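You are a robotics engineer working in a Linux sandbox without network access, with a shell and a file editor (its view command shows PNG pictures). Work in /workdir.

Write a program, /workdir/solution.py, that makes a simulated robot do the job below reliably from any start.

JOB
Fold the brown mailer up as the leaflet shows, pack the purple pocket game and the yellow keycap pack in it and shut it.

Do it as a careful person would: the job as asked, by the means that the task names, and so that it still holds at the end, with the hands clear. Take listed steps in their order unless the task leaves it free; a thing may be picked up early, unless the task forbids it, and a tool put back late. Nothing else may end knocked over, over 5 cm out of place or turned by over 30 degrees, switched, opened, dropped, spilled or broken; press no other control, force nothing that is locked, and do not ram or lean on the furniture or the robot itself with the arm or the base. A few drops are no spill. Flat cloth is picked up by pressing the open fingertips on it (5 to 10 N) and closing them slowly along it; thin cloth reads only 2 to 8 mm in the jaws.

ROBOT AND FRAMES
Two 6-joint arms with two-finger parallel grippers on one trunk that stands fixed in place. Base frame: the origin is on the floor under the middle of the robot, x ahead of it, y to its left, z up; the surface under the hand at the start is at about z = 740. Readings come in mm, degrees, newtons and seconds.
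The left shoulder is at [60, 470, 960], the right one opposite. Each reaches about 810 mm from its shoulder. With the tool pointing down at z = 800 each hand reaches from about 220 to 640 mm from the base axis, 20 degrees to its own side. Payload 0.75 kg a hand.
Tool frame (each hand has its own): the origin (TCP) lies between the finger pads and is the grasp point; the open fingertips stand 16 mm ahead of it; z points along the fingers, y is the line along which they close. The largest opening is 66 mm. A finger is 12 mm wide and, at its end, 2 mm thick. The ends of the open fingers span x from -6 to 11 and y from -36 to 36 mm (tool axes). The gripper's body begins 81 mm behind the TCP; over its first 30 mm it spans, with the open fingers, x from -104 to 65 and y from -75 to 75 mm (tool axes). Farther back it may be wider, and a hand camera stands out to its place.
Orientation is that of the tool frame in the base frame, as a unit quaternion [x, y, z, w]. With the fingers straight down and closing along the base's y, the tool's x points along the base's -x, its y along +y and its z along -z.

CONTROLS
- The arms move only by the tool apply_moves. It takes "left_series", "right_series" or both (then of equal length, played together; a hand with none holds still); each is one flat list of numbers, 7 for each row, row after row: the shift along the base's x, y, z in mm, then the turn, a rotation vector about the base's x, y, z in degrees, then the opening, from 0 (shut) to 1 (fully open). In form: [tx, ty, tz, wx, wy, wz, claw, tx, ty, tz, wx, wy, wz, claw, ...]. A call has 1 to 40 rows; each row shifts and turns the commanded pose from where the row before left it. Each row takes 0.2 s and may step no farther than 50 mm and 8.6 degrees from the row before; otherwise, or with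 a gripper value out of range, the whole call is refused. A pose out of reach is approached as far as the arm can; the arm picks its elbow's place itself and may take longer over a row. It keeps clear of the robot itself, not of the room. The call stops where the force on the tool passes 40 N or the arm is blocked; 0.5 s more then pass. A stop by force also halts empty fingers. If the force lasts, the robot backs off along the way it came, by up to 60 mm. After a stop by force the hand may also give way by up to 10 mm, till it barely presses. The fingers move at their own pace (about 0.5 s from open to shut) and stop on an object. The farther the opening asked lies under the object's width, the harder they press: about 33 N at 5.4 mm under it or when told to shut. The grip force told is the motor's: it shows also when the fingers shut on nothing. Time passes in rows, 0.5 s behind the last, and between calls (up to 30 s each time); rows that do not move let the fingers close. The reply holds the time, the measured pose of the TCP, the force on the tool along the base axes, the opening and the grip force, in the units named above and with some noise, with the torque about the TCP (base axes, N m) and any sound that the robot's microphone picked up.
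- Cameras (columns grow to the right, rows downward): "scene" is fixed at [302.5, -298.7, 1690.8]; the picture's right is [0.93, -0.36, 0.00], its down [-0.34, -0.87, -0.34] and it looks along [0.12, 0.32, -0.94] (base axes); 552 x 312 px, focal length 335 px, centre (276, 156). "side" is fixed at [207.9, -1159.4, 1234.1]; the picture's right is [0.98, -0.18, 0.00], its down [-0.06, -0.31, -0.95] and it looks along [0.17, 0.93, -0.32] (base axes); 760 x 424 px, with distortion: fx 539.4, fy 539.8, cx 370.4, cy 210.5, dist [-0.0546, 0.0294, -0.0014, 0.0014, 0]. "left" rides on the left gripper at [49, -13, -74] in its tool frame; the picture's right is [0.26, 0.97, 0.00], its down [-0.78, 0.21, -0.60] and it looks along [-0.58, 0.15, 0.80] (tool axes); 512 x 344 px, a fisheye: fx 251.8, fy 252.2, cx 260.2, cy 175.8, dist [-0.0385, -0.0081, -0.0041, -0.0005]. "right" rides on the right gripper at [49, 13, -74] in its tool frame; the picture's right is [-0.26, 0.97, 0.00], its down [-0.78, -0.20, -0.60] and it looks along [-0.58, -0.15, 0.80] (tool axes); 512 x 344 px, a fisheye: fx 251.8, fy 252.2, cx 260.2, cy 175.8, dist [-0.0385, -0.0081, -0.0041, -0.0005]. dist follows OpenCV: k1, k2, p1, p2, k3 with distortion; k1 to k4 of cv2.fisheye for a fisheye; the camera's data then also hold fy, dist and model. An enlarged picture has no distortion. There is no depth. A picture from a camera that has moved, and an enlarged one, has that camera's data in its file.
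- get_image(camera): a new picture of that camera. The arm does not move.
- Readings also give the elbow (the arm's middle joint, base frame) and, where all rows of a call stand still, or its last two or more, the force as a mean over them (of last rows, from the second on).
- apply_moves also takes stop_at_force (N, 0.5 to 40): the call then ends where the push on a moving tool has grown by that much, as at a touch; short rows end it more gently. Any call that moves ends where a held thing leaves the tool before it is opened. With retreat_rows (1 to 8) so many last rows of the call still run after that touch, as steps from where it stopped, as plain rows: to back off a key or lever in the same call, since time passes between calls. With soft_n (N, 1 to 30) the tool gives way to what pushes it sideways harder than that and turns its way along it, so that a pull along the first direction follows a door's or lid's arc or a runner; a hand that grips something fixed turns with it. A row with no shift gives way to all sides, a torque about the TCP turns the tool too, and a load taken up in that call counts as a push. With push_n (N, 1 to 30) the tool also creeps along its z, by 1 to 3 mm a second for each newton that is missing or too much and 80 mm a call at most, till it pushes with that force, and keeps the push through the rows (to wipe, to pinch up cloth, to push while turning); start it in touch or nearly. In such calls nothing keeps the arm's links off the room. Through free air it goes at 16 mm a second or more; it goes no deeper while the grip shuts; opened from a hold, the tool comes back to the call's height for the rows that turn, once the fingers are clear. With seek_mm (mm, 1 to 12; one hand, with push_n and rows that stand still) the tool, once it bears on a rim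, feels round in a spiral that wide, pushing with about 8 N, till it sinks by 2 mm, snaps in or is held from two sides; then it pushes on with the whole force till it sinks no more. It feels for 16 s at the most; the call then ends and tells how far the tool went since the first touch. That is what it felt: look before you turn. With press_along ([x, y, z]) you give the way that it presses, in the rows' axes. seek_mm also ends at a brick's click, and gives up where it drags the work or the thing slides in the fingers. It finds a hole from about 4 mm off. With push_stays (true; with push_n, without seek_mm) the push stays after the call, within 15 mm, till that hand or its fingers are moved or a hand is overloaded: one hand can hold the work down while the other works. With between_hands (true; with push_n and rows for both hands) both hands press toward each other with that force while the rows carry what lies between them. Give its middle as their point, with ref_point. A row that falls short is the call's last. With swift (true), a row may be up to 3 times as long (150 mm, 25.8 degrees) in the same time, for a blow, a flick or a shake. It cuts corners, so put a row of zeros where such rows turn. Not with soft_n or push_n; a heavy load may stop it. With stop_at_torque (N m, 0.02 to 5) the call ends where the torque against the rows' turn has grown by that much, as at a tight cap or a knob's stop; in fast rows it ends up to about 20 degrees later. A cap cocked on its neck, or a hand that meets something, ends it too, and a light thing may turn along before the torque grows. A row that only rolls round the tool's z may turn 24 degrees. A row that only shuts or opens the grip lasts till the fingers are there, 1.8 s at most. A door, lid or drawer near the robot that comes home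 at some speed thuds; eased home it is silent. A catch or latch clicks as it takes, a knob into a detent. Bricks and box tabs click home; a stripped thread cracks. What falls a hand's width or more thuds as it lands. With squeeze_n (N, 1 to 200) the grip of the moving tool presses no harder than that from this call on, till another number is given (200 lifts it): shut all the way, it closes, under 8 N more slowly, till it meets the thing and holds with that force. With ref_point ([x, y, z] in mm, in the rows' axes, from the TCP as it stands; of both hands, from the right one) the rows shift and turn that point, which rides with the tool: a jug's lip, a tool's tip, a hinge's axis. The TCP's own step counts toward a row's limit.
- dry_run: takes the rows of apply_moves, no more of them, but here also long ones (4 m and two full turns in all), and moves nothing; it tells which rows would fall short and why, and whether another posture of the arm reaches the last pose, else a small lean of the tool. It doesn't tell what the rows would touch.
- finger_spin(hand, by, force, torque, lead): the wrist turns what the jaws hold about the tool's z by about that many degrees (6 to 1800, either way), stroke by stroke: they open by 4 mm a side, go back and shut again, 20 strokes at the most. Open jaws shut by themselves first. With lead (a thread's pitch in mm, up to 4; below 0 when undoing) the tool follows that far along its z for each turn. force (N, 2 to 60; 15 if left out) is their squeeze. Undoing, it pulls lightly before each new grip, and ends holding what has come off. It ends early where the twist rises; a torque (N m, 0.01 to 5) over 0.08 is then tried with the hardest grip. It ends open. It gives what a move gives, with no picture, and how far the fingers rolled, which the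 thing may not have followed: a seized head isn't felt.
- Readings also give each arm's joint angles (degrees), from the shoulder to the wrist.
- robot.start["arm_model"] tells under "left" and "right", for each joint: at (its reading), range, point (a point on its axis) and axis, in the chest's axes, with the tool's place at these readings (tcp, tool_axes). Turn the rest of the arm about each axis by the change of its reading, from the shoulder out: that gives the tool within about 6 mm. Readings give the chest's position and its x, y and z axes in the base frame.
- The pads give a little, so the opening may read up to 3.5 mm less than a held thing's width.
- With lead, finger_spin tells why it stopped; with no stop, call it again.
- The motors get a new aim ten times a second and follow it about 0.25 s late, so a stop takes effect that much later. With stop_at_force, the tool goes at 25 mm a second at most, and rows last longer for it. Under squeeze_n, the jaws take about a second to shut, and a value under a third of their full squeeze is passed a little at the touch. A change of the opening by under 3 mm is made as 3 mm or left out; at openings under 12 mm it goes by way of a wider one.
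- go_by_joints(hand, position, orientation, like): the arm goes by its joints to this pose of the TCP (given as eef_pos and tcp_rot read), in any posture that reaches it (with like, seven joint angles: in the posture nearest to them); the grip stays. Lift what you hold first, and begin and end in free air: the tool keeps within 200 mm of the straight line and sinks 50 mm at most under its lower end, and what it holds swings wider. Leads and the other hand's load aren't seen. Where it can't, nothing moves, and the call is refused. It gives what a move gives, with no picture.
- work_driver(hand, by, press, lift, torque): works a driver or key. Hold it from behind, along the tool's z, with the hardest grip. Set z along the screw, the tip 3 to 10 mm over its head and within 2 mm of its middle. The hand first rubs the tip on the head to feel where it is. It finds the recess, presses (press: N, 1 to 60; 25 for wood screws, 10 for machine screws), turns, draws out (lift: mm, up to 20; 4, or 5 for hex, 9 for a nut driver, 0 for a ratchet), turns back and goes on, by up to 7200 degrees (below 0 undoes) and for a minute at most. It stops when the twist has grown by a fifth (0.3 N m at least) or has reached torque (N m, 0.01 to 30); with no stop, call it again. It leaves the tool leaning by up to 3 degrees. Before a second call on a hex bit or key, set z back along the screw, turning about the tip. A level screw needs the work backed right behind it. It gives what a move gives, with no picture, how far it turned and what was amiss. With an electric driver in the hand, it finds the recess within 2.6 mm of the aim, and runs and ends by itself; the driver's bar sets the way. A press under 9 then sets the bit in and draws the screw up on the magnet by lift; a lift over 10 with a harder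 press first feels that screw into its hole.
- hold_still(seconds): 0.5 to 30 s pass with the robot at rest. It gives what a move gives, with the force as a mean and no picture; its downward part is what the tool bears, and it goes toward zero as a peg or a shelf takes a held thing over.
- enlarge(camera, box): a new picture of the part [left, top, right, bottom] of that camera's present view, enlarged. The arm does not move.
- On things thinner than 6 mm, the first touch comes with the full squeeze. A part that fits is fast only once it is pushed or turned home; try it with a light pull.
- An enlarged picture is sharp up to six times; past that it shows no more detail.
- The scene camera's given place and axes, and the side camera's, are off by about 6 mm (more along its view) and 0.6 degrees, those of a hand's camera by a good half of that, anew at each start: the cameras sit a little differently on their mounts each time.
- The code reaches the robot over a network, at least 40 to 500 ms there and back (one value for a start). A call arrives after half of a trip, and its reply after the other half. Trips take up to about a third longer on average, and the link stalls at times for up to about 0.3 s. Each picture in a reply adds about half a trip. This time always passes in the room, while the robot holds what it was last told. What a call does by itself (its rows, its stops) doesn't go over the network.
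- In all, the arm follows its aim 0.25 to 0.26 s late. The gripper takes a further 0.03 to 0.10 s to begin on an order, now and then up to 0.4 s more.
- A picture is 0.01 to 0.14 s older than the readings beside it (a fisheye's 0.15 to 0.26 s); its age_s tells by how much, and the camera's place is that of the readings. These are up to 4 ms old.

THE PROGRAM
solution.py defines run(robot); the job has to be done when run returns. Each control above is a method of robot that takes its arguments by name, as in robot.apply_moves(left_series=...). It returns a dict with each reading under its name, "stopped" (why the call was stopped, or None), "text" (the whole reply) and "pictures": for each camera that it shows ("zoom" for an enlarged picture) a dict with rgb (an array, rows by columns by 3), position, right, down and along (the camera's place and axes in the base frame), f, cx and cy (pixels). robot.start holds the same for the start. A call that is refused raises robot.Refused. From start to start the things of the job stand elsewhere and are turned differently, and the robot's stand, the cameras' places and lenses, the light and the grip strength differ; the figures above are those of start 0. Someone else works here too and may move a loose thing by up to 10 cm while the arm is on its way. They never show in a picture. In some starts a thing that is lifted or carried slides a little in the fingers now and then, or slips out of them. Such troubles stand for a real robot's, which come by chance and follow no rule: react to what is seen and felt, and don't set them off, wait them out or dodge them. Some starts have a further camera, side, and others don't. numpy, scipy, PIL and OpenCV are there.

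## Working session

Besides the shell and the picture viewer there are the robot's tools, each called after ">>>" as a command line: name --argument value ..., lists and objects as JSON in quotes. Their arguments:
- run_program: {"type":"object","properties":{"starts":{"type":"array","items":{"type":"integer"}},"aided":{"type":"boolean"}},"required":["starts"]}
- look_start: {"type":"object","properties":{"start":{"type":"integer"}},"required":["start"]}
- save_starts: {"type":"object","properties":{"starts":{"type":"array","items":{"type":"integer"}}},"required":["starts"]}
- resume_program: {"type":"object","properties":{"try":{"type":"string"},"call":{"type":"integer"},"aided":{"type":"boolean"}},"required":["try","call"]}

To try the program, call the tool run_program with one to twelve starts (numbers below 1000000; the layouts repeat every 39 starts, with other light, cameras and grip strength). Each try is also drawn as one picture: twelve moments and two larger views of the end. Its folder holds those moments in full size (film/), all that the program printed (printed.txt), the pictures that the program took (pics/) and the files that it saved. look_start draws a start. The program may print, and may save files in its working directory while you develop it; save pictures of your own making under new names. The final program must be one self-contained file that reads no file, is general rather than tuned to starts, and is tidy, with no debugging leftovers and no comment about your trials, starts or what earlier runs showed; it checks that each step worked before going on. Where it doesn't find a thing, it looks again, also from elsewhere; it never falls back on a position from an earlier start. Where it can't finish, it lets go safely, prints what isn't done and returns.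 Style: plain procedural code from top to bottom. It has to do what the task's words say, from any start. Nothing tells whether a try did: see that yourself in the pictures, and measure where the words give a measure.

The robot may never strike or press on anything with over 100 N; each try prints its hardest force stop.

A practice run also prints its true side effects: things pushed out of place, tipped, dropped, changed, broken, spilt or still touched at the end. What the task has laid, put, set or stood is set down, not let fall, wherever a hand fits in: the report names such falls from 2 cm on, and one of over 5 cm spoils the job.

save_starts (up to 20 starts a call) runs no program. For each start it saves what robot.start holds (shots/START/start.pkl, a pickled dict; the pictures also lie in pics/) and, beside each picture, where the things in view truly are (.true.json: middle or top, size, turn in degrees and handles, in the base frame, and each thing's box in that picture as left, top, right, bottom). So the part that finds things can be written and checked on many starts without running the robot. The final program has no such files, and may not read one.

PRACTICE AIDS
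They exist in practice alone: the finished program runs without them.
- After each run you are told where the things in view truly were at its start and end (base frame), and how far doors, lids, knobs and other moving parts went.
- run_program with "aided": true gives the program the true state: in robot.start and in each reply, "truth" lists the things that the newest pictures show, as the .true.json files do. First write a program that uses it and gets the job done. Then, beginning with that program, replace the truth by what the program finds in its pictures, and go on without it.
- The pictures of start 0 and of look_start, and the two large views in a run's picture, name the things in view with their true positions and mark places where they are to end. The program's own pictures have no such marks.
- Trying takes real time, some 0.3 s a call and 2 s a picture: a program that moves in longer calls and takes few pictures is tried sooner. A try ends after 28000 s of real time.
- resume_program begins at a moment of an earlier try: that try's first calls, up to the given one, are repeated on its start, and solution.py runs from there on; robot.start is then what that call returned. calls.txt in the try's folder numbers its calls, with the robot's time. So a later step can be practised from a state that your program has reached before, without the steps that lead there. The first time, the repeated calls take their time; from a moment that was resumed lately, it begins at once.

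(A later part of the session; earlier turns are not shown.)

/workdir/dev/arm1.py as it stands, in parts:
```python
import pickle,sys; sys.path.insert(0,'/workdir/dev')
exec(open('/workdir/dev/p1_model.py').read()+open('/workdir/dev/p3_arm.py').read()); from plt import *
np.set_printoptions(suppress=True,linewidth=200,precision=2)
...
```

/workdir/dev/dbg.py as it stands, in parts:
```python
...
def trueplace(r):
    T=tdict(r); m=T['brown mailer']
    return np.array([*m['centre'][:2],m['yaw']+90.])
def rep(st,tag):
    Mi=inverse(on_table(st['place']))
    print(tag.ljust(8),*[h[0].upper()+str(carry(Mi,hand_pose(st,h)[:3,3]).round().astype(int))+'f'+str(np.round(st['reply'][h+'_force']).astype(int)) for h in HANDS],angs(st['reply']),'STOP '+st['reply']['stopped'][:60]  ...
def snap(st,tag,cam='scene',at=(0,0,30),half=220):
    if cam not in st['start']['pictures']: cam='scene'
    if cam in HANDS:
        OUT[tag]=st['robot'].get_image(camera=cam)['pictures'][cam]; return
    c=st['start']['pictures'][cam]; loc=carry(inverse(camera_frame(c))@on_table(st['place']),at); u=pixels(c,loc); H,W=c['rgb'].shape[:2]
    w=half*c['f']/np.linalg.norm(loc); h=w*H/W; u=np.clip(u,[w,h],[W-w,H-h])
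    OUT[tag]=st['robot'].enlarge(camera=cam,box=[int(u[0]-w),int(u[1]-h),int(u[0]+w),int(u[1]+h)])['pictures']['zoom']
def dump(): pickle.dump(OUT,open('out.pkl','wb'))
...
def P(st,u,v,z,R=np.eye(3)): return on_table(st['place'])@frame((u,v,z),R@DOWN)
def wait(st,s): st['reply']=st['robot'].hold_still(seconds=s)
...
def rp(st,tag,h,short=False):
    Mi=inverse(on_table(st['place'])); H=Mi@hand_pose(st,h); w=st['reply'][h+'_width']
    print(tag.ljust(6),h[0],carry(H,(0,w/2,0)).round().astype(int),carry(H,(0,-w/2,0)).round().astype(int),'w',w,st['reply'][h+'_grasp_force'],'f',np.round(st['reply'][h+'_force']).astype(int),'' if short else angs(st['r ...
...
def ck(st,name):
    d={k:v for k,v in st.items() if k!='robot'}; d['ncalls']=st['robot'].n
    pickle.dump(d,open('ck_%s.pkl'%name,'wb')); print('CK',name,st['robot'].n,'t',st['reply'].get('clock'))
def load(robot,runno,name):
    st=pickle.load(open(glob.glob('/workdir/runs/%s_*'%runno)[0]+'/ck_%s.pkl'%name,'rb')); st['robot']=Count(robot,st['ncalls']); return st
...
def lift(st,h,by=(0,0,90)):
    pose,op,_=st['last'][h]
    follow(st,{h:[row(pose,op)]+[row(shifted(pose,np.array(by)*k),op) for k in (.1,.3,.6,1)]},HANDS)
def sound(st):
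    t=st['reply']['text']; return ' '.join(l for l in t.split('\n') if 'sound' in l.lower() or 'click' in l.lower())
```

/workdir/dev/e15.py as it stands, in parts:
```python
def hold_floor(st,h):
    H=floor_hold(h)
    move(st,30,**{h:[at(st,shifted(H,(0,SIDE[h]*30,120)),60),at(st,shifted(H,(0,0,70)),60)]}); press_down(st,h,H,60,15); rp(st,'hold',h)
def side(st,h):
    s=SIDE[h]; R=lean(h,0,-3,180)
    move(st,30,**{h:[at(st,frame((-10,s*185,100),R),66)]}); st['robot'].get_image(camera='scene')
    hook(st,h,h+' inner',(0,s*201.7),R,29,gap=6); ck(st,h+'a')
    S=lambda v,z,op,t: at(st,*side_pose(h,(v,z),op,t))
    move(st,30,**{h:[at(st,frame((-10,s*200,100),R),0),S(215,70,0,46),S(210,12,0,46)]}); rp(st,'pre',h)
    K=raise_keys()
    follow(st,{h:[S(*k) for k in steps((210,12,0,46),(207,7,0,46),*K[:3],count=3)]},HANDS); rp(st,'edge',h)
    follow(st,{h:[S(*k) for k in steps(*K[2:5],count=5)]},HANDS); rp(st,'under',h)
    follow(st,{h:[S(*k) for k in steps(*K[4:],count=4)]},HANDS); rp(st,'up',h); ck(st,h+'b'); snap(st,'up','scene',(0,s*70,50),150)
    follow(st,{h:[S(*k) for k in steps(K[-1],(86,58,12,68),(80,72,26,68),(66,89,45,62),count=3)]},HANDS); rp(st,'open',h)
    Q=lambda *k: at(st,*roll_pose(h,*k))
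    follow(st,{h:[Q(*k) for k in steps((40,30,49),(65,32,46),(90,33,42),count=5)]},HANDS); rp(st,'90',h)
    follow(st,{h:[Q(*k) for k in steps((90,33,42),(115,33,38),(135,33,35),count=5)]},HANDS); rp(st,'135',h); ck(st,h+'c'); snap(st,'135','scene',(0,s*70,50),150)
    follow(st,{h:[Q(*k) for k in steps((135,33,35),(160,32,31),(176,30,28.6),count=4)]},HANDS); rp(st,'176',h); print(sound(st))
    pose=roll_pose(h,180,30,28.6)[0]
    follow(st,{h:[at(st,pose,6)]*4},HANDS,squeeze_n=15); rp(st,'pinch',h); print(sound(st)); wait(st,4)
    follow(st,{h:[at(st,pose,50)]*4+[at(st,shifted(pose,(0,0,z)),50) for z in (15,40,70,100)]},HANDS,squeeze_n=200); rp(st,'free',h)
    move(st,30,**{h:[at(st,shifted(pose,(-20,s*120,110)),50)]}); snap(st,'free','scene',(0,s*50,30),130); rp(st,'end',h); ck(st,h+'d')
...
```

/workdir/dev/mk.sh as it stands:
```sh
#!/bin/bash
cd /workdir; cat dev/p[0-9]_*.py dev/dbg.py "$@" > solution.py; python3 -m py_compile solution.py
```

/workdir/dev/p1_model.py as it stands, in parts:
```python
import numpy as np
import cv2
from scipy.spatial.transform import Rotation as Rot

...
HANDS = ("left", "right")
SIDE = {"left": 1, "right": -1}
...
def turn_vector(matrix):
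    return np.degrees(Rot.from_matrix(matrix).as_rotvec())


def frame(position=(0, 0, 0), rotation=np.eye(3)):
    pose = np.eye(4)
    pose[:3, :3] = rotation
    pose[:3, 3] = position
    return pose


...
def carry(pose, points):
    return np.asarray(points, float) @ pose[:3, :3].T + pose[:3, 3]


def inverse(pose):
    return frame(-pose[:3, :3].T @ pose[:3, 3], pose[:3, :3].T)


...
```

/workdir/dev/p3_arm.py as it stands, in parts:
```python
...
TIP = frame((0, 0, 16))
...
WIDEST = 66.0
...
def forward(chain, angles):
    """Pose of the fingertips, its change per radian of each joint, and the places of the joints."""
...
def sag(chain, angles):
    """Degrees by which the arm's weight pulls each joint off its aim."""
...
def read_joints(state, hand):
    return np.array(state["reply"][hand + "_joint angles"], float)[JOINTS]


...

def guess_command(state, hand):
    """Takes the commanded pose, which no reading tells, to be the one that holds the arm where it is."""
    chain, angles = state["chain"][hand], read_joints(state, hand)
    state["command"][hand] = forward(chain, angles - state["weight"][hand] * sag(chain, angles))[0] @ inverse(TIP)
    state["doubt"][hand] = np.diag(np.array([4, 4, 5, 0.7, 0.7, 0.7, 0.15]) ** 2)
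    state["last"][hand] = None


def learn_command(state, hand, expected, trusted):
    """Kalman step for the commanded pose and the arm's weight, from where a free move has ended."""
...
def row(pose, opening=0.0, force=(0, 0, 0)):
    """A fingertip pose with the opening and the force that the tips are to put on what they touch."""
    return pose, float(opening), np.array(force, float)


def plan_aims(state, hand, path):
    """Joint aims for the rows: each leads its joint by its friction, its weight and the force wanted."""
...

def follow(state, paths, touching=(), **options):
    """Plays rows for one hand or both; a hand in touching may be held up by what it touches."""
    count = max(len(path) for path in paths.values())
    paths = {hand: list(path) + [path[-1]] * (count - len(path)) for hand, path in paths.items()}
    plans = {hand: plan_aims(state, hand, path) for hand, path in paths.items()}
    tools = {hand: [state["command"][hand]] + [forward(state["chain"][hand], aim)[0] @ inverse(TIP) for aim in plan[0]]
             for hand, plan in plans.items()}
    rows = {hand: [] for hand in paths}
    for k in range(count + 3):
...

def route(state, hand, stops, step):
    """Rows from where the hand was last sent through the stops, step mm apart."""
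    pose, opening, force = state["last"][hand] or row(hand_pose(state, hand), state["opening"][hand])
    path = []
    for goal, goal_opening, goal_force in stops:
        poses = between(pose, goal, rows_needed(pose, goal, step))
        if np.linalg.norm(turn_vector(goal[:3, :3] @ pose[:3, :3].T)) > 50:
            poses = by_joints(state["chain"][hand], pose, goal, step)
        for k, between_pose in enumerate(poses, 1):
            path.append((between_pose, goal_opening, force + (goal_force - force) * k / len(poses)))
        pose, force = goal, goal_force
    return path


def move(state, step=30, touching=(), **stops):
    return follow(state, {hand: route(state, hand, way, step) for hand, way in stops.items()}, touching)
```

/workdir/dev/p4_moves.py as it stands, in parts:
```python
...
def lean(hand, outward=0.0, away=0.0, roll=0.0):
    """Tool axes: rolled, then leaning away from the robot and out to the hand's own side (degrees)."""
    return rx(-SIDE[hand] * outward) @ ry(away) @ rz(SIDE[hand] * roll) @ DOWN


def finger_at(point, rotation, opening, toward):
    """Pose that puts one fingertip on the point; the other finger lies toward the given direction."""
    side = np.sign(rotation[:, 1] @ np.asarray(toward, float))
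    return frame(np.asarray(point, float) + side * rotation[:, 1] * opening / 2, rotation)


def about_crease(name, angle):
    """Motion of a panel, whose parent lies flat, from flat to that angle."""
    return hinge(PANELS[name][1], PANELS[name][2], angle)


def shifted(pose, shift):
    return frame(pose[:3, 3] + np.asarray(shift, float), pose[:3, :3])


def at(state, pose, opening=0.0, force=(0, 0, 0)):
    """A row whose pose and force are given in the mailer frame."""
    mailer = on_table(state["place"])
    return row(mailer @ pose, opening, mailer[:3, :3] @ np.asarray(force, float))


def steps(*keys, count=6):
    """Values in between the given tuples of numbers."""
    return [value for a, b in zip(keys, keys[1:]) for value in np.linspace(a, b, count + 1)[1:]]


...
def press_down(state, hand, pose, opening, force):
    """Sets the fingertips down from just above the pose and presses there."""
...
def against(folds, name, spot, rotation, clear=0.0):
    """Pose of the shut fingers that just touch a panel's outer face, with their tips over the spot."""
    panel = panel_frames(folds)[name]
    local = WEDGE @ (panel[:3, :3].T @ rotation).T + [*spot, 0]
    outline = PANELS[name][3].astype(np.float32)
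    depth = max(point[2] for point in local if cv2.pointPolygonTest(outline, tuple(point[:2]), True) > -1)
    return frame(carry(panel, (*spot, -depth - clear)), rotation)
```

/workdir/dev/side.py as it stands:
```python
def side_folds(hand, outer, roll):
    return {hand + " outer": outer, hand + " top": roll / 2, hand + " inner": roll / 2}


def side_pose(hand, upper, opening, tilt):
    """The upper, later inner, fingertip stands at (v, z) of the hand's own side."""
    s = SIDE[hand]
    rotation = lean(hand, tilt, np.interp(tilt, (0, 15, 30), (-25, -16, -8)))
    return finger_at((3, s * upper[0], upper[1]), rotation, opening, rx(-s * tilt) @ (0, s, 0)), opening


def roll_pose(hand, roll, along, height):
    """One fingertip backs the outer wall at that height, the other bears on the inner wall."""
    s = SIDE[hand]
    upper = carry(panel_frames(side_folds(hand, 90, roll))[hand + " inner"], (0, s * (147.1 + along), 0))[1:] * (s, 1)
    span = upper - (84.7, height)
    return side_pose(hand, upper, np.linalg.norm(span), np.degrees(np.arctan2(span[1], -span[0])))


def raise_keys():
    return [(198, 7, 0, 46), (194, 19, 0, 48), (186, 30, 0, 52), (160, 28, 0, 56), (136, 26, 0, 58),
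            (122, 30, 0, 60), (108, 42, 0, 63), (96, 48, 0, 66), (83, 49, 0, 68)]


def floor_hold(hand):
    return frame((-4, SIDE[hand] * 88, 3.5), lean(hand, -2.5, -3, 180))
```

```bash
cd /workdir
cat > dev/e16.py <<'E'
def run(robot):
    st=load(robot,'028','a'); p=lambda *a: P(st,*a)
    try:
        h='right'; o='left'; s=-1
        H=frame((0,-s*134,2),lean(o,33,0,90))
        follow(st,{o:[at(st,H,60,(0,0,-f)) for f in (23,26)]},HANDS)
        def B(a,clear=0,f=0): return at(st,against({'back':a},'back',(98,s*58),lean(h,np.interp(a,(90,140),(52,35)),np.interp(a,(90,140),(22,8))),clear),0,(0,0,-f))
        pre=B(77,14)
        move(st,30,**{h:[at(st,frame((-40,s*200,130),lean(h,40,0,0))),row(shifted(pre[0],(0,s*110,50))),pre]}); st['robot'].get_image(camera='scene')
        follow(st,{h:[B(*k) for k in steps((77,14),(77,0),count=3)+steps((77,0),(115,0),(138,0),count=6)]},HANDS); rp(st,'138',h)
        for a,f in ((142,4),(146,8),(150,12),(154,16)):
            follow(st,{h:[B(a,0,f)]*2},HANDS); rp(st,'f%d'%f,h)
        snap(st,'bover','side',(0,0,40),170); wait(st,3)
        follow(st,{h:[B(*k) for k in steps((154,0,16),(140,0,0),count=2)+steps((140,0),(110,0),(84,10),count=5)]+[row(shifted(B(84,10)[0],(0,s*d,d*.4))) for d in (20,50,80,110)]},HANDS); rp(st,'free',h); ck(st,'a')
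        st['place']=trueplace(st['reply'])
        Rf=lean(h,25,-15,-90); v=-s*50
        def E(psi,d,op,out=0,dz=0): return at(st,finger_at(carry(about_crease('front',psi),(-109.5,v,0))+Rf[:,2]*d+[-out,0,dz],Rf,op,(1,0,0)),op)
        def T(r,psi,op,dz=0,f=0): return at(st,finger_at(carry(about_crease('front',psi),(-52.5-r,v,0))+[0,0,dz],Rf,op,(1,0,0)),op,(0,0,-f))
        move(st,30,**{h:[at(st,frame((-60,s*200,130),lean(h,40,0,0)),50),E(12,7,50,8,90),E(12,7,50,8,30),E(12,8,50,8)]}); st['robot'].get_image(camera='scene')
        follow(st,{h:[E(*k) for k in steps((12,8,50,8),(12,8,50,0),count=2)+steps((12,8,50,0),(45,7,50,0),count=8)]},HANDS); rp(st,'45',h)
        follow(st,{h:[E(*k) for k in steps((45,7,50),(72,13,50),count=7)]+[T(*k) for k in steps((44,75,50),(44,120,30),(44,140,28),count=7)]},HANDS); rp(st,'140',h)
        for a,f in ((142,4),(146,8),(150,12),(154,16)):
            follow(st,{h:[T(44,a,28,0,f)]*2},HANDS); rp(st,'f%d'%f,h)
        wait(st,3)
        follow(st,{h:[T(*k) for k in steps((44,154,28,0,16),(44,141,28,0,0),count=2)+steps((44,141,28),(46,110,40),(50,75,50),count=5)]+[T(50,75,50,dz) for dz in (15,35,60)]},HANDS); rp(st,'free',h)
        snap(st,'free','scene',(0,0,30))
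        ck(st,'b')
    finally: dump()
E
dev/mk.sh dev/side.py dev/e16.py
```

```text
(no output)
```

>>> resume_program --try "028_start20" --call 40 --aided true

```text
start 20: the program ran to its end; ended at 169 s after 22 calls; force stops 0; side effects: mailer left side is still touched; picture: runs/033_start20/film.png
truly, at the start (base frame, mm): brown mailer middle [316.0, -14.0, 741.0], turned -88.0 degrees; purple pocket game middle [437.0, 232.0, 748.0], turned 35.0 degrees; brown mailer inside top [320.0, -14.0, 743.0], turned -88.0 degrees; yellow keycap pack middle [402.0, -379.0, 748.0], turned -41.0 degrees; brown mailer left outer wall middle [313.0, 98.0, 741.0], turned to -0.0 degrees (shut 90.0, open 0.0); brown mailer left wall top middle [312.0, 130.0, 741.0], turned to 0.0 degrees (shut 90.0, open 0.0); brown mailer left inner wall middle [311.0, 161.0, 741.0], turned to 0.0 degrees (shut 90.0, open 0.0); brown mailer left back ear middle [392.0, 91.0, 741.0], turned to 0.0 degrees (shut 90.0, open 0.0); brown mailer right inner wall middle [321.0, -189.0, 741.0], turned to 0.0 degrees (shut 90.0, open 0.0); brown mailer left front ear middle [233.0, 86.0, 741.0], turned to -0.0 degrees (shut 90.0, open 0.0); brown mailer right wall top middle [320.0, -158.0, 741.0], turned to 0.0 degrees (shut 90.0, open 0.0); brown mailer right back ear middle [399.0, -115.0, 741.0], turned to 0.0 degrees (shut 90.0, open 0.0); brown mailer back wall middle [397.0, -12.0, 741.0], turned to -0.0 degrees (shut 90.0, open 0.0); brown mailer left lid wing middle [474.0, 83.0, 741.0], turned to 0.0 degrees (shut 90.0, open 0.0); brown mailer right outer wall middle [319.0, -126.0, 741.0], turned to -0.0 degrees (shut 90.0, open 0.0); brown mailer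 right lid wing middle [480.0, -102.0, 741.0], turned to 0.0 degrees (shut 90.0, open 0.0)
truly, at the end (base frame, mm): brown mailer middle [380.0, -2.0, 742.0], turned -85.0 degrees; purple pocket game middle [437.0, 232.0, 748.0], turned 35.0 degrees; brown mailer inside top [384.0, -2.0, 743.0], turned -85.0 degrees; yellow keycap pack middle [402.0, -379.0, 748.0], turned -41.0 degrees; brown mailer left wall top middle [367.0, 141.0, 741.0], turned to 1.2 degrees (shut 90.0, open 0.0); brown mailer left outer wall middle [369.0, 109.0, 741.0], turned to -0.1 degrees (shut 90.0, open 0.0); brown mailer left inner wall middle [364.0, 172.0, 742.0], turned to 0.6 degrees (shut 90.0, open 0.0); brown mailer left back ear middle [428.0, 105.0, 768.0], turned to -11.3 degrees (shut 90.0, open 0.0); brown mailer left front ear middle [313.0, 95.0, 768.0], turned to -6.1 degrees (shut 90.0, open 0.0); brown mailer front wall middle [325.0, -7.0, 770.0], turned to 85.4 degrees (shut 90.0, open 0.0); brown mailer lid middle [437.0, 3.0, 849.0], turned to 0.9 degrees (shut 90.0, open 0.0); brown mailer left lid wing middle [428.0, 95.0, 850.0], turned to 1.1 degrees (shut 90.0, open 0.0); brown mailer tuck flap middle [439.0, 3.0, 925.0], turned to 0.2 degrees (shut 90.0, open 0.0); brown mailer back wall middle [434.0, 3.0, 770.0], turned to 87.1 degrees (shut 90.0, open 0.0); brown mailer right lid wing middle [443.0, -89.0, 850.0], turned to 6.3 degrees (shut 90.0, open 0.0); brown mailer right front ear middle [332.0, -110.0, 768.0], turned to -6.1 degrees (shut 90.0, open 0.0)
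truly, parts that move: brown mailer left outer wall turns from 90 (shut) to 0 (open) degrees: -0 at the start, -0.1 to 0.4 on the way, -0.1 at the end; brown mailer left wall top turns from 90 (shut) to 0 (open) degrees: 0 at the start, 0 to 1.2 on the way, 1.2 at the end; brown mailer left inner wall turns from 90 (shut) to 0 (open) degrees: 0 at the start, 0 to 0.6 on the way, 0.6 at the end; brown mailer left back ear turns from 90 (shut) to 0 (open) degrees: 0 at the start, -27.8 to 0 on the way, -11.3 at the end; brown mailer right inner wall turns from 90 (shut) to 0 (open) degrees: 0 at the start, 0 to 0 on the way, -0 at the end; brown mailer left front ear turns from 90 (shut) to 0 (open) degrees: -0 at the start, -18.5 to 1 on the way, -6.1 at the end; brown mailer right wall top turns from 90 (shut) to 0 (open) degrees: 0 at the start, 0 to 0 on the way, 0 at the end; brown mailer right back ear turns from 90 (shut) to 0 (open) degrees: 0 at the start, -27.8 to 0 on the way, -11.3 at the end
138    r [ 25 -59  36] [ 25 -59  36] w 0.0 17.9 f [ 6  4 -1] [16] [380  -3 742] 5.0 t0 B:135 L:1 lfe:1 lbe:-1 lt:1 lw:1 rbe:-1 rw:6 
f4     r [ 25 -61  33] [ 25 -61  33] w 0.0 17.9 f [8 3 3] [16] [380  -3 741] 5.0 t0 B:137 L:1 lfe:1 lbe:-4 lt:1 lw:1 rbe:-3 rw:6 
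f8     r [ 22 -62  31] [ 22 -62  31] w 0.0 18.0 f [4 2 4] [16] [379  -3 741] 5.0 t0 B:140 L:1 lfe:1 lbe:-9 lt:1 lw:1 rbe:-8 rw:6 
f12    r [ 21 -62  29] [ 21 -62  29] w 0.0 17.9 f [ 9  3 11] [16] [379  -3 741] 5.0 t0 B:144 L:1 lfe:1 lbe:-15 lt:1 lw:1 rbe:-15 rw:6 
f16    r [ 19 -62  27] [ 19 -62  27] w 0.0 18.5 f [ 6  1 14] [16] [379  -3 741] 5.0 t0 B:147 L:1 lfe:1 lbe:-23 lt:1 lw:1 rbe:-23 rw:6 
free   r [  65 -168   83] [  65 -168   83] w 0.0 18.7 f [ 0  0 -3] [16] [379  -3 742] 5.0 t0 B:87 lfe:0 lbe:-11 lt:1 lw:1 rbe:-11 rw:6 
CK a 51 t 139.5
45     r [-101   51   25] [-51  47  36] w 51.3 2.0 f [-2  5 -3] [16] [379  -3 742] 5.0 t1 F:29 B:87 L:0 lfe:0 lbe:-11 lt:1 lw:1 rbe:-11 
140    r [-22  53  34] [ 5 50 41] w 27.9 0.7 f [0 2 2] [16] [380  -2 741] 5.0 t0 F:134 B:87 L:0 lbe:-11 lt:1 lw:1 rw:6 
f4     r [-22  52  32] [ 5 49 38] w 27.6 0.4 f [0 5 4] [16] [380  -2 741] 5.0 t0 F:136 B:87 L:0 lfe:-2 lbe:-11 lt:1 lw:1 rfe:-2 rw:6 
f8     r [-24  50  27] [ 3 47 33] w 27.7 0.8 f [-4 -1  7] [16] [380  -2 741] 5.0 t0 F:139 B:87 L:0 lfe:-6 lbe:-11 lt:1 lw:1 rfe:-6 
f12    r [-24  50  25] [ 3 47 31] w 27.4 0.1 f [-1  3 12] [16] [380  -2 741] 5.0 t0 F:141 B:87 L:0 lfe:-10 lbe:-11 lt:1 lw:1 rfe:-10 rbe:-11 
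f16    r [-24  49  23] [ 2 47 29] w 27.4 0.0 f [-1  8 15] [16] [380  -2 741] 5.0 t0 F:144 B:87 L:0 lfe:-16 lbe:-11 lt:1 lw:1 rfe:-16 rbe:-11 
free   r [-66  50 104] [-18  45 116] w 50.0 0.1 f [ 3  4 -1] [16] [380  -2 742] 5.0 t0 F:85 B:87 L:0 lfe:-6 lbe:-11 lt:1 lw:1 rfe:-6 rw:6 
CK b 62 t 168.8
```

```bash
cd /workdir
cat > dev/e14.py <<'E'
def ear(st,h,wall,F,top=138):
    s=SIDE[h]; name=h+' '+wall+' ear'; sg={'front':-1,'back':1}[wall]
    def A(a,clear=0,r=None):
        away=np.interp(a,(50,130),{'front':(-15,8),'back':(-12,-24)}[wall])
        r=r or np.interp(a,(60,top),(24,12))
        return against({**F,name:a},name,(sg*(52.5+r),s*119),lean(h,48,away),clear)
    pre=shifted(A(-12,10),(0,s*45,35))
    move(st,30,**{h:[at(st,frame((-40 if wall=='front' else 10,s*180,130),pre[:3,:3]),0),at(st,pre,0),at(st,A(-12,10),0)]})
    st['robot'].get_image(camera='scene')
    follow(st,{h:[at(st,A(*k)) for k in steps((-12,10),(-12,0),count=2)+steps((-12,0),(70,0),(top,0),count=8)]},HANDS); rp(st,'top',h); print(carry(A(top),(0,0,0)).round())
    wait(st,4)
    follow(st,{h:[at(st,A(*k,12)) for k in steps((top,0),(65,4),count=8)]+[at(st,shifted(A(65,4,12),(0,s*d,d*.8))) for d in (15,40,70)]},HANDS); rp(st,'free',h)
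def hold(st,h,force=26):
    s=SIDE[h]; H=frame((0,s*134,2),lean(h,33,0,90))
    move(st,30,**{h:[at(st,shifted(H,(0,s*40,90)),60),at(st,shifted(H,(0,0,25)),60)]}); press_down(st,h,H,60,force); rp(st,'hold',h)
def run(robot):
    st=load(robot,'033','b'); p=lambda *a: P(st,*a)
    try:
        st['place']=trueplace(st['reply']); F={'front':86,'back':87}
        for wall in ('front','back'): ear(st,'right',wall,F)
        hold(st,'right',18); lift(st,'left',(0,40,90)); ck(st,'a')
        for wall in ('front','back'): ear(st,'left',wall,F)
        snap(st,'free','scene',(0,0,30),170); wait(st,.5); rep(st,'end')
        ck(st,'b')
    finally: dump()
E
dev/mk.sh dev/e14.py
```

```text
(no output)
```

>>> resume_program --try "033_start20" --call 62 --aided true

```text
start 20: the program ran to its end; ended at 250 s after 25 calls; force stops 0; side effects: mailer right side is still touched; picture: runs/034_start20/film.png
truly, at the start (base frame, mm): brown mailer middle [316.0, -14.0, 741.0], turned -88.0 degrees; purple pocket game middle [437.0, 232.0, 748.0], turned 35.0 degrees; brown mailer inside top [320.0, -14.0, 743.0], turned -88.0 degrees; yellow keycap pack middle [402.0, -379.0, 748.0], turned -41.0 degrees; brown mailer left outer wall middle [313.0, 98.0, 741.0], turned to -0.0 degrees (shut 90.0, open 0.0); brown mailer left wall top middle [312.0, 130.0, 741.0], turned to 0.0 degrees (shut 90.0, open 0.0); brown mailer left inner wall middle [311.0, 161.0, 741.0], turned to 0.0 degrees (shut 90.0, open 0.0); brown mailer left back ear middle [392.0, 91.0, 741.0], turned to 0.0 degrees (shut 90.0, open 0.0); brown mailer right inner wall middle [321.0, -189.0, 741.0], turned to 0.0 degrees (shut 90.0, open 0.0); brown mailer left front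 ear middle [233.0, 86.0, 741.0], turned to -0.0 degrees (shut 90.0, open 0.0); brown mailer right wall top middle [320.0, -158.0, 741.0], turned to 0.0 degrees (shut 90.0, open 0.0); brown mailer right back ear middle [399.0, -115.0, 741.0], turned to 0.0 degrees (shut 90.0, open 0.0); brown mailer back wall middle [397.0, -12.0, 741.0], turned to -0.0 degrees (shut 90.0, open 0.0); brown mailer left lid wing middle [474.0, 83.0, 741.0], turned to 0.0 degrees (shut 90.0, open 0.0); brown mailer right outer wall middle [319.0, -126.0, 741.0], turned to -0.0 degrees (shut 90.0, open 0.0); brown mailer right lid wing middle [480.0, -102.0, 741.0], turned to 0.0 degrees (shut 90.0, open 0.0)
truly, at the end (base frame, mm): brown mailer middle [380.0, -2.0, 742.0], turned -85.0 degrees; purple pocket game middle [437.0, 232.0, 748.0], turned 35.0 degrees; brown mailer inside top [384.0, -2.0, 743.0], turned -85.0 degrees; yellow keycap pack middle [402.0, -379.0, 748.0], turned -41.0 degrees; brown mailer right wall top middle [393.0, -146.0, 741.0], turned to 1.3 degrees (shut 90.0, open 0.0); brown mailer right outer wall middle [390.0, -114.0, 741.0], turned to -0.1 degrees (shut 90.0, open 0.0); brown mailer right inner wall middle [395.0, -177.0, 742.0], turned to -0.0 degrees (shut 90.0, open 0.0); brown mailer right back ear middle [422.0, -83.0, 772.0], turned to 78.4 degrees (shut 90.0, open 0.0); brown mailer right front ear middle [349.0, -92.0, 773.0], turned to 73.0 degrees (shut 90.0, open 0.0); brown mailer left inner wall middle [365.0, 172.0, 742.0], turned to 0.5 degrees (shut 90.0, open 0.0); brown mailer left wall top middle [368.0, 141.0, 742.0], turned to 1.1 degrees (shut 90.0, open 0.0); brown mailer left outer wall middle [370.0, 109.0, 742.0], turned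 to 0.0 degrees (shut 90.0, open 0.0); brown mailer left lid wing middle [440.0, 96.0, 849.0], turned to 1.0 degrees (shut 90.0, open 0.0); brown mailer left back ear middle [407.0, 85.0, 772.0], turned to 78.1 degrees (shut 90.0, open 0.0); brown mailer right lid wing middle [455.0, -89.0, 849.0], turned to 6.3 degrees (shut 90.0, open 0.0); brown mailer left front ear middle [335.0, 80.0, 773.0], turned to 74.0 degrees (shut 90.0, open 0.0)
truly, parts that move: brown mailer left outer wall turns from 90 (shut) to 0 (open) degrees: -0 at the start, -0.1 to 0.4 on the way, 0 at the end; brown mailer left wall top turns from 90 (shut) to 0 (open) degrees: 0 at the start, 0 to 1.2 on the way, 1.1 at the end; brown mailer left inner wall turns from 90 (shut) to 0 (open) degrees: 0 at the start, 0 to 0.6 on the way, 0.5 at the end; brown mailer left back ear turns from 90 (shut) to 0 (open) degrees: 0 at the start, -27.8 to 135.2 on the way, 78.1 at the end; brown mailer right inner wall turns from 90 (shut) to 0 (open) degrees: 0 at the start, 0 to 0 on the way, -0 at the end; brown mailer left front ear turns from 90 (shut) to 0 (open) degrees: -0 at the start, -18.5 to 135.3 on the way, 74 at the end; brown mailer right wall top turns from 90 (shut) to 0 (open) degrees: 0 at the start, 0 to 1.3 on the way, 1.3 at the end; brown mailer right back ear turns from 90 (shut) to 0 (open) degrees: 0 at the start, -27.8 to 135.9 on the way, 78.4 at the end
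top    r [-20 -56  16] [-20 -56  16] w 0.0 12.5 f [1 0 0] [16] [380  -2 742] 5.0 t0 F:79 B:87 lfe:-6 lbe:-11 lt:1 rfe:133 rbe:-11 
[-22. -56.  16.]
free   r [ -20 -175   70] [ -20 -175   70] w 0.0 11.4 f [ 4  1 -1] [16] [380  -2 742] 5.0 t0 lfe:-6 lbe:-11 lt:1 lw:1 rfe:77 rbe:-11 rw:6 
top    r [ 24 -52  14] [ 24 -52  14] w 0.0 11.6 f [1 1 0] [16] [380  -2 742] 5.0 t0 F:79 B:80 lfe:-6 lbe:-11 lt:1 rfe:96 rbe:135 rw:6 
[ 24. -54.  15.]
free   r [  25 -176   69] [  25 -176   69] w 0.0 11.1 f [ 4  2 -2] [16] [380  -2 742] 5.0 t0 lfe:-6 lbe:-11 lt:1 lw:1 rfe:73 rbe:78 rw:6 
hold   r [  31 -133    2] [ -28 -133    2] w 59.5 0.0 f [ 3  3 16] [16] [380  -2 742] 5.0 t0 lfe:-6 lbe:-11 lt:1 lw:1 rfe:73 rbe:78 rt:1 rw:6 
CK a 75 t 213.4
top    l [-22  56  15] [-22  56  15] w 0.0 18.3 f [-1  1  0] [16] [380  -2 742] 5.0 t0 F:80 B:80 lfe:135 lbe:-11 lt:1 lw:1 rfe:73 rbe:78 rt:1 
[-22.  56.  16.]
free   l [-21 174  71] [-21 174  71] w 0.0 18.3 f [ 0  1 -1] [16] [380  -2 742] 5.0 t0 B:80 lfe:77 lbe:-11 lt:1 lw:1 rfe:73 rbe:78 rt:1 rw:6 
top    l [24 54 14] [24 54 14] w 0.0 18.0 f [0 1 0] [16] [380  -2 742] 5.0 t0 F:80 B:80 lfe:94 lbe:135 lt:1 lw:1 rfe:73 rbe:78 rt:1 
[24. 54. 15.]
free   l [ 20 175  69] [ 20 175  69] w 0.0 18.6 f [ 1  1 -1] [16] [380  -2 742] 5.0 t0 B:80 lfe:74 lbe:78 lt:1 lw:1 rfe:73 rbe:78 rt:1 rw:6 
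end      L[ 20 175  69]f[ 1  0 -1] R[   1 -134    2]f[ 0  2 15] [16] [380  -2 742] 5.0 t0 B:80 lfe:74 lbe:78 lt:1 lw:1 rfe:73 rbe:78 rt:1 rw:6 
CK b 87 t 249.5
```

```bash
cd /workdir; python3 - <<'E'
s=open('dev/e15.py').read()
s=s[:s.index('def run(')]+'''def square(st,h,wall):
    s=SIDE[h]; sg={'front':-1,'back':1}[wall]
    def W(a,clear=0): return against({wall:a},wall,(sg*98,s*55),lean(h,50,sg*22),clear)
    pre=W(80,12)
    move(st,30,**{h:[at(st,shifted(pre,(0,s*110,50))),at(st,shifted(pre,(0,s*40,10))),at(st,pre)]}); st['robot'].get_image(camera='scene')
    follow(st,{h:[at(st,W(*k)) for k in steps((80,12),(80,0),(95,0),count=4)]},HANDS); rp(st,'push',h)
    follow(st,{h:[at(st,W(*k)) for k in steps((95,0),(80,12),count=4)]+[at(st,shifted(pre,(0,s*d,d*.45))) for d in (20,50,80,110)]},HANDS); rp(st,'free',h)
def run(robot):
    st=load(robot,'034','b'); p=lambda *a: P(st,*a)
    try:
        st['place']=trueplace(st['reply'])
        square(st,'left','front'); square(st,'left','back'); ck(st,'a')
        lift(st,'right',(0,-10,90)); hold_floor(st,'right')
        side(st,'left')
    finally: dump()
'''
s=s.replace("S(210,12,0,46)]}); rp(st,'pre',h)","S(210,12,0,46)]})")
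open('dev/e15.py','w').write(s)
E
dev/mk.sh dev/side.py dev/e15.py
```

```text
(no output)
```

>>> resume_program --try "034_start20" --call 87 --aided true

```text
start 20: the program ran to its end; ended at 356 s after 35 calls; force stops 0; side effects: none; picture: runs/035_start20/film.png
truly, at the start (base frame, mm): brown mailer middle [316.0, -14.0, 741.0], turned -88.0 degrees; purple pocket game middle [437.0, 232.0, 748.0], turned 35.0 degrees; brown mailer inside top [320.0, -14.0, 743.0], turned -88.0 degrees; yellow keycap pack middle [402.0, -379.0, 748.0], turned -41.0 degrees; brown mailer left outer wall middle [313.0, 98.0, 741.0], turned to -0.0 degrees (shut 90.0, open 0.0); brown mailer left wall top middle [312.0, 130.0, 741.0], turned to 0.0 degrees (shut 90.0, open 0.0); brown mailer left inner wall middle [311.0, 161.0, 741.0], turned to 0.0 degrees (shut 90.0, open 0.0); brown mailer left back ear middle [392.0, 91.0, 741.0], turned to 0.0 degrees (shut 90.0, open 0.0); brown mailer right inner wall middle [321.0, -189.0, 741.0], turned to 0.0 degrees (shut 90.0, open 0.0); brown mailer left front ear middle [233.0, 86.0, 741.0], turned to -0.0 degrees (shut 90.0, open 0.0); brown mailer right wall top middle [320.0, -158.0, 741.0], turned to 0.0 degrees (shut 90.0, open 0.0); brown mailer right back ear middle [399.0, -115.0, 741.0], turned to 0.0 degrees (shut 90.0, open 0.0); brown mailer back wall middle [397.0, -12.0, 741.0], turned to -0.0 degrees (shut 90.0, open 0.0); brown mailer left lid wing middle [474.0, 83.0, 741.0], turned to 0.0 degrees (shut 90.0, open 0.0); brown mailer right outer wall middle [319.0, -126.0, 741.0], turned to -0.0 degrees (shut 90.0, open 0.0); brown mailer right lid wing middle [480.0, -102.0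, 741.0], turned to 0.0 degrees (shut 90.0, open 0.0)
truly, at the end (base frame, mm): brown mailer middle [379.0, 12.0, 741.0], turned -87.0 degrees; purple pocket game middle [437.0, 232.0, 748.0], turned 35.0 degrees; brown mailer inside top [383.0, 12.0, 743.0], turned -87.0 degrees; yellow keycap pack middle [402.0, -379.0, 748.0], turned -41.0 degrees; brown mailer right outer wall middle [384.0, -100.0, 742.0], turned to 0.3 degrees (shut 90.0, open 0.0); brown mailer right front ear middle [348.0, -76.0, 772.0], turned to 73.0 degrees (shut 90.0, open 0.0); brown mailer right back ear middle [417.0, -71.0, 772.0], turned to 78.2 degrees (shut 90.0, open 0.0); brown mailer right wall top middle [386.0, -132.0, 742.0], turned to 1.0 degrees (shut 90.0, open 0.0); brown mailer right inner wall middle [387.0, -163.0, 743.0], turned to -0.0 degrees (shut 90.0, open 0.0); brown mailer right lid wing middle [451.0, -77.0, 849.0], turned to 6.3 degrees (shut 90.0, open 0.0); brown mailer front wall middle [322.0, 9.0, 769.0], turned to 81.2 degrees (shut 90.0, open 0.0); brown mailer back wall middle [435.0, 15.0, 770.0], turned to 81.1 degrees (shut 90.0, open 0.0); brown mailer left wall top middle [373.0, 131.0, 789.0], turned to 37.4 degrees (shut 90.0, open 0.0); brown mailer left inner wall middle [374.0, 106.0, 804.0], turned to 66.7 degrees (shut 90.0, open 0.0); brown mailer left lid wing middle [444.0, 108.0, 848.0], turned to -1.3 degrees (shut 90.0, open 0.0); brown mailer lid middle [448.0, 16.0, 848.0], turned to -0.7 degrees (shut 90.0, open 0.0)
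truly, parts that move: brown mailer left outer wall turns from 90 (shut) to 0 (open) degrees: -0 at the start, -0.1 to 91.1 on the way, 50.7 at the end; brown mailer left wall top turns from 90 (shut) to 0 (open) degrees: 0 at the start, -0.5 to 68.3 on the way, 37.4 at the end; brown mailer left inner wall turns from 90 (shut) to 0 (open) degrees: 0 at the start, 0 to 114.1 on the way, 66.7 at the end; brown mailer left back ear turns from 90 (shut) to 0 (open) degrees: 0 at the start, -11.3 to 135.2 on the way, 79.2 at the end; brown mailer right inner wall turns from 90 (shut) to 0 (open) degrees: 0 at the start, 0 to 0 on the way, -0 at the end; brown mailer left front ear turns from 90 (shut) to 0 (open) degrees: -0 at the start, -6.1 to 135.3 on the way, 79.2 at the end; brown mailer right wall top turns from 90 (shut) to 0 (open) degrees: 0 at the start, 0 to 1.3 on the way, 1 at the end; brown mailer right back ear turns from 90 (shut) to 0 (open) degrees: 0 at the start, -11.3 to 135.9 on the way, 78.2 at the end
push   l [-55  54  48] [-55  54  48] w 0.0 17.7 f [ 0 -1 -1] [16] [381  -2 742] 5.0 t0 F:92 B:80 lfe:74 lbe:78 lt:1 rfe:73 rbe:78 rt:1 rw:6 
free   l [-79 165  94] [-79 165  94] w 0.0 18.3 f [0 0 0] [16] [381  -2 741] 5.0 t0 F:85 B:80 lfe:74 lbe:78 lt:1 rfe:73 rbe:78 rt:1 rw:6 
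push   l [59 57 45] [59 57 45] w 0.0 18.0 f [-1  1  0] [16] [380  -2 741] 5.0 t0 B:92 L:-1 lfe:74 lbe:78 lt:1 lw:-2 rfe:73 rbe:78 rt:1 rw:6 
free   l [ 82 166  90] [ 82 166  90] w 0.0 18.5 f [ 5  0 -1] [16] [380  -3 741] 5.0 t0 F:85 B:82 lbe:78 lt:1 lw:-1 rfe:73 rbe:78 rt:1 rw:6 
CK a 95 t 267.4
hold   r [  -4 -119    3] [ -4 -59   1] w 59.5 0.0 f [ 0 -1 13] [16] [380  -3 741] 5.0 t0 F:85 B:81 L:-1 lbe:78 lt:1 lw:-1 rfe:73 rbe:78 rt:1 rw:6 
hook left inner (142.2 1.8) (208.0 -1.0) (144.7 1.4) (199.4 -1.0) (145.1 1.7) (191.1 27.1) 30.9 rest 12.7 [380.  -5.   4.]
CK lefta 107 t 312.1
edge   l [  2 189  29] [  2 189  29] w 0.0 18.3 f [-2  4  0] [16] [380  -5 741] 4.0 t0 F:84 B:81 lfe:77 lbe:78 lt:8 li:26 rfe:73 rbe:78 rw:6 
under  l [  4 140  24] [  4 140  24] w 0.0 17.4 f [-2  6 -1] [16] [379  -6 741] 5.0 t0 F:84 B:81 lfe:77 lbe:78 lo:22 lt:9 li:25 rfe:73 rbe:78 rw:6 
up     l [ 3 84 48] [ 3 84 48] w 0.0 17.9 f [ 0  2 -1] [16] [381  -8 741] 4.0 t0 F:80 B:79 lfe:88 lbe:88 lo:84 lt:1 li:14 lw:-1 rfe:73 rbe:78 
CK leftb 111 t 331.9
open   l [ 3 87 47] [ 3 66 87] w 45.4 0.2 f [0 0 0] [16] [381  -8 741] 4.0 t0 F:80 B:79 lfe:89 lbe:89 lo:90 lt:6 li:21 lw:-1 rfe:73 rbe:78 
90     l [ 4 83 43] [ 4 44 66] w 45.2 0.2 f [-1  0  1] [16] [381  -8 741] 4.0 t0 F:80 B:79 lfe:95 lbe:94 lo:91 lt:52 li:31 lw:-1 rfe:73 rbe:78 
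135    l [ 3 81 39] [ 4 49 44] w 31.5 0.8 f [0 0 2] [16] [381  -8 741] 4.0 t0 F:81 B:79 lfe:88 lbe:88 lo:87 lt:68 li:66 lw:-1 rfe:73 rbe:78 
CK leftc 115 t 341.8
176    l [ 2 79 32] [ 2 66 33] w 12.9 1.5 f [ 1 -3  1] [16] [381  -8 741] 4.0 t0 F:81 B:80 lfe:89 lbe:89 lo:89 lt:66 li:106 lw:-1 rfe:73 rbe:78 stopped in row 10 (left hand): the held thing left the tool; the commanded pose is now the measured one

pinch  l [ 2 80 33] [ 2 72 33] w 8.6 12.0 f [-1  0  3] [16] [381  -5 742] 5.0 t0 F:81 B:80 lfe:89 lbe:89 lo:90 lt:66 li:113 lw:-1 rfe:73 rbe:78 

free   l [  4 107 126] [  4  57 126] w 49.8 0.1 f [ 3 -4  1] [16] [379  12 741] 3.0 t0 L:0 lfe:79 lbe:79 lt:37 li:66 lw:-1 rfe:73 rbe:78 rw:6 
end    l [-17 225 136] [-17 175 135] w 49.8 0.0 f [-1  0 -2] [16] [379  12 741] 3.0 t0 F:81 B:81 L:0 lo:50 lt:37 li:66 lw:-1 rfe:73 rbe:78 rw:6 
CK leftd 122 t 356.2
```

```bash
cd /workdir
python3 - <<'E'
s=open('dev/p3_arm.py').read()
a=s.index('def follow('); b=s.index('def route(')
s=s[:a]+'''def play(state, paths, touching, options):
    """Sends the paths to the arms; returns how many of their rows were done."""
    count = len(next(iter(paths.values())))
    plans = {hand: plan_aims(state, hand, path) for hand, path in paths.items()}
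    tools = {hand: [state["command"][hand]] + [forward(state["chain"][hand], aim)[0] @ inverse(TIP) for aim in plan[0]]
             for hand, plan in plans.items()}
    rows, source = {hand: [] for hand in paths}, []
    for k in range(count + 3):
        moves = {hand: np.r_[tool[k + 1][:3, 3] - tool[k][:3, 3],
                             turn_vector(tool[k + 1][:3, :3] @ tool[k][:3, :3].T)] for hand, tool in tools.items()}
        parts = int(max(max(np.linalg.norm(m[:3]) / 48, np.linalg.norm(m[3:]) / 8.3) for m in moves.values())) + 1
        source += [min(k, count - 1)] * parts
        for hand, step in moves.items():
            rows[hand] += [[*(step / parts), np.clip(paths[hand][source[-1]][1] / WIDEST, 0, 1)]] * parts
    for first in range(0, len(source), 40):
        series = {hand + "_series": np.ravel(rows[hand][first:first + 40]).tolist() for hand in rows}
        state["reply"] = state["robot"].apply_moves(**series, **options)
        stopped = state["reply"]["stopped"]
        if stopped:
            number = re.search(r"row (\\d+)", stopped)
            done = source[min(first + int(number.group(1)) - 1 if number else first, len(source) - 1)]
            for hand in HANDS:
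                guess_command(state, hand, "measured one" in stopped)
            for hand, path in paths.items():
                state["opening"][hand] = path[done][1]
            return done
    for hand, (_, wanted, moved) in plans.items():
        state["command"][hand] = tools[hand][-1]
        state["last"][hand] = paths[hand][-1]
        state["opening"][hand] = paths[hand][-1][1]
        if hand not in touching and not paths[hand][-1][2].any():
            learn_command(state, hand, wanted, moved)
    return count


def follow(state, paths, touching=(), carrying=False, **options):
    """Plays rows for one hand or both; a hand in touching may be held up by what it touches."""
    for _ in range(4):
        count = max(len(path) for path in paths.values())
        paths = {hand: list(path) + [path[-1]] * (count - len(path)) for hand, path in paths.items()}
        resting = {hand: [last] for hand, last in state["last"].items() if last and hand not in paths}
        done = play(state, paths, touching, options)
        if done == count:
            return True
        if carrying or "left the tool" not in state["reply"]["stopped"]:
            break
        paths, touching = {**resting, **{hand: path[done:] for hand, path in paths.items()}}, HANDS
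    return False


'''+s[b:]
s=s.replace('''def guess_command(state, hand):
    """Takes the commanded pose, which no reading tells, to be the one that holds the arm where it is."""
    chain, angles = state["chain"][hand], read_joints(state, hand)
    state["command"][hand] = forward(chain, angles - state["weight"][hand] * sag(chain, angles))[0] @ inverse(TIP)
''','''def guess_command(state, hand, measured=False):
    """Takes the commanded pose, which no reading tells, to be the one that holds the arm where it is."""
    chain, angles = state["chain"][hand], read_joints(state, hand)
    weight = 0 if measured else state["weight"][hand]
    state["command"][hand] = forward(chain, angles - weight * sag(chain, angles))[0] @ inverse(TIP)
''')
open('dev/p3_arm.py','w').write(s)
s=open('dev/p1_model.py').read()
s=s.replace("import numpy as np\nimport cv2\n","import re\n\nimport cv2\nimport numpy as np\n"); open('dev/p1_model.py','w').write(s)
E
cat > dev/e17.py <<'E'
def run(robot):
    st=load(robot,'035','leftc'); h='left'; s=1
    try:
        st['place']=trueplace(st['reply'])
        Q=lambda *k: at(st,*roll_pose(h,*k))
        follow(st,{h:[Q(*k) for k in steps((135,33,35),(160,30,34),(172,26,34),count=4)]},HANDS); rp(st,'172',h); rp(st,'',"right",True)
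        pose=roll_pose(h,180,24,34.6)[0]
        follow(st,{h:[at(st,pose,4)]*4},HANDS,squeeze_n=12); rp(st,'pinch',h); ck(st,'a')
        for f in (6,12,18,24):
            follow(st,{h:[at(st,pose,4,(0,0,-f))]*2},HANDS); rp(st,'f%d'%f,h); print(sound(st))
        wait(st,3); rp(st,'wait',h); print(st['reply']['text'][:300]); snap(st,'pinch','scene',(0,s*70,30),100)
        follow(st,{h:[at(st,pose,4,(0,0,-8))]*2+[at(st,pose,22,(0,0,0))]*4},HANDS,squeeze_n=200); rp(st,'open',h); ck(st,'b')
    finally: dump()
E
dev/mk.sh dev/side.py dev/e17.py
```

```text
(no output)
```

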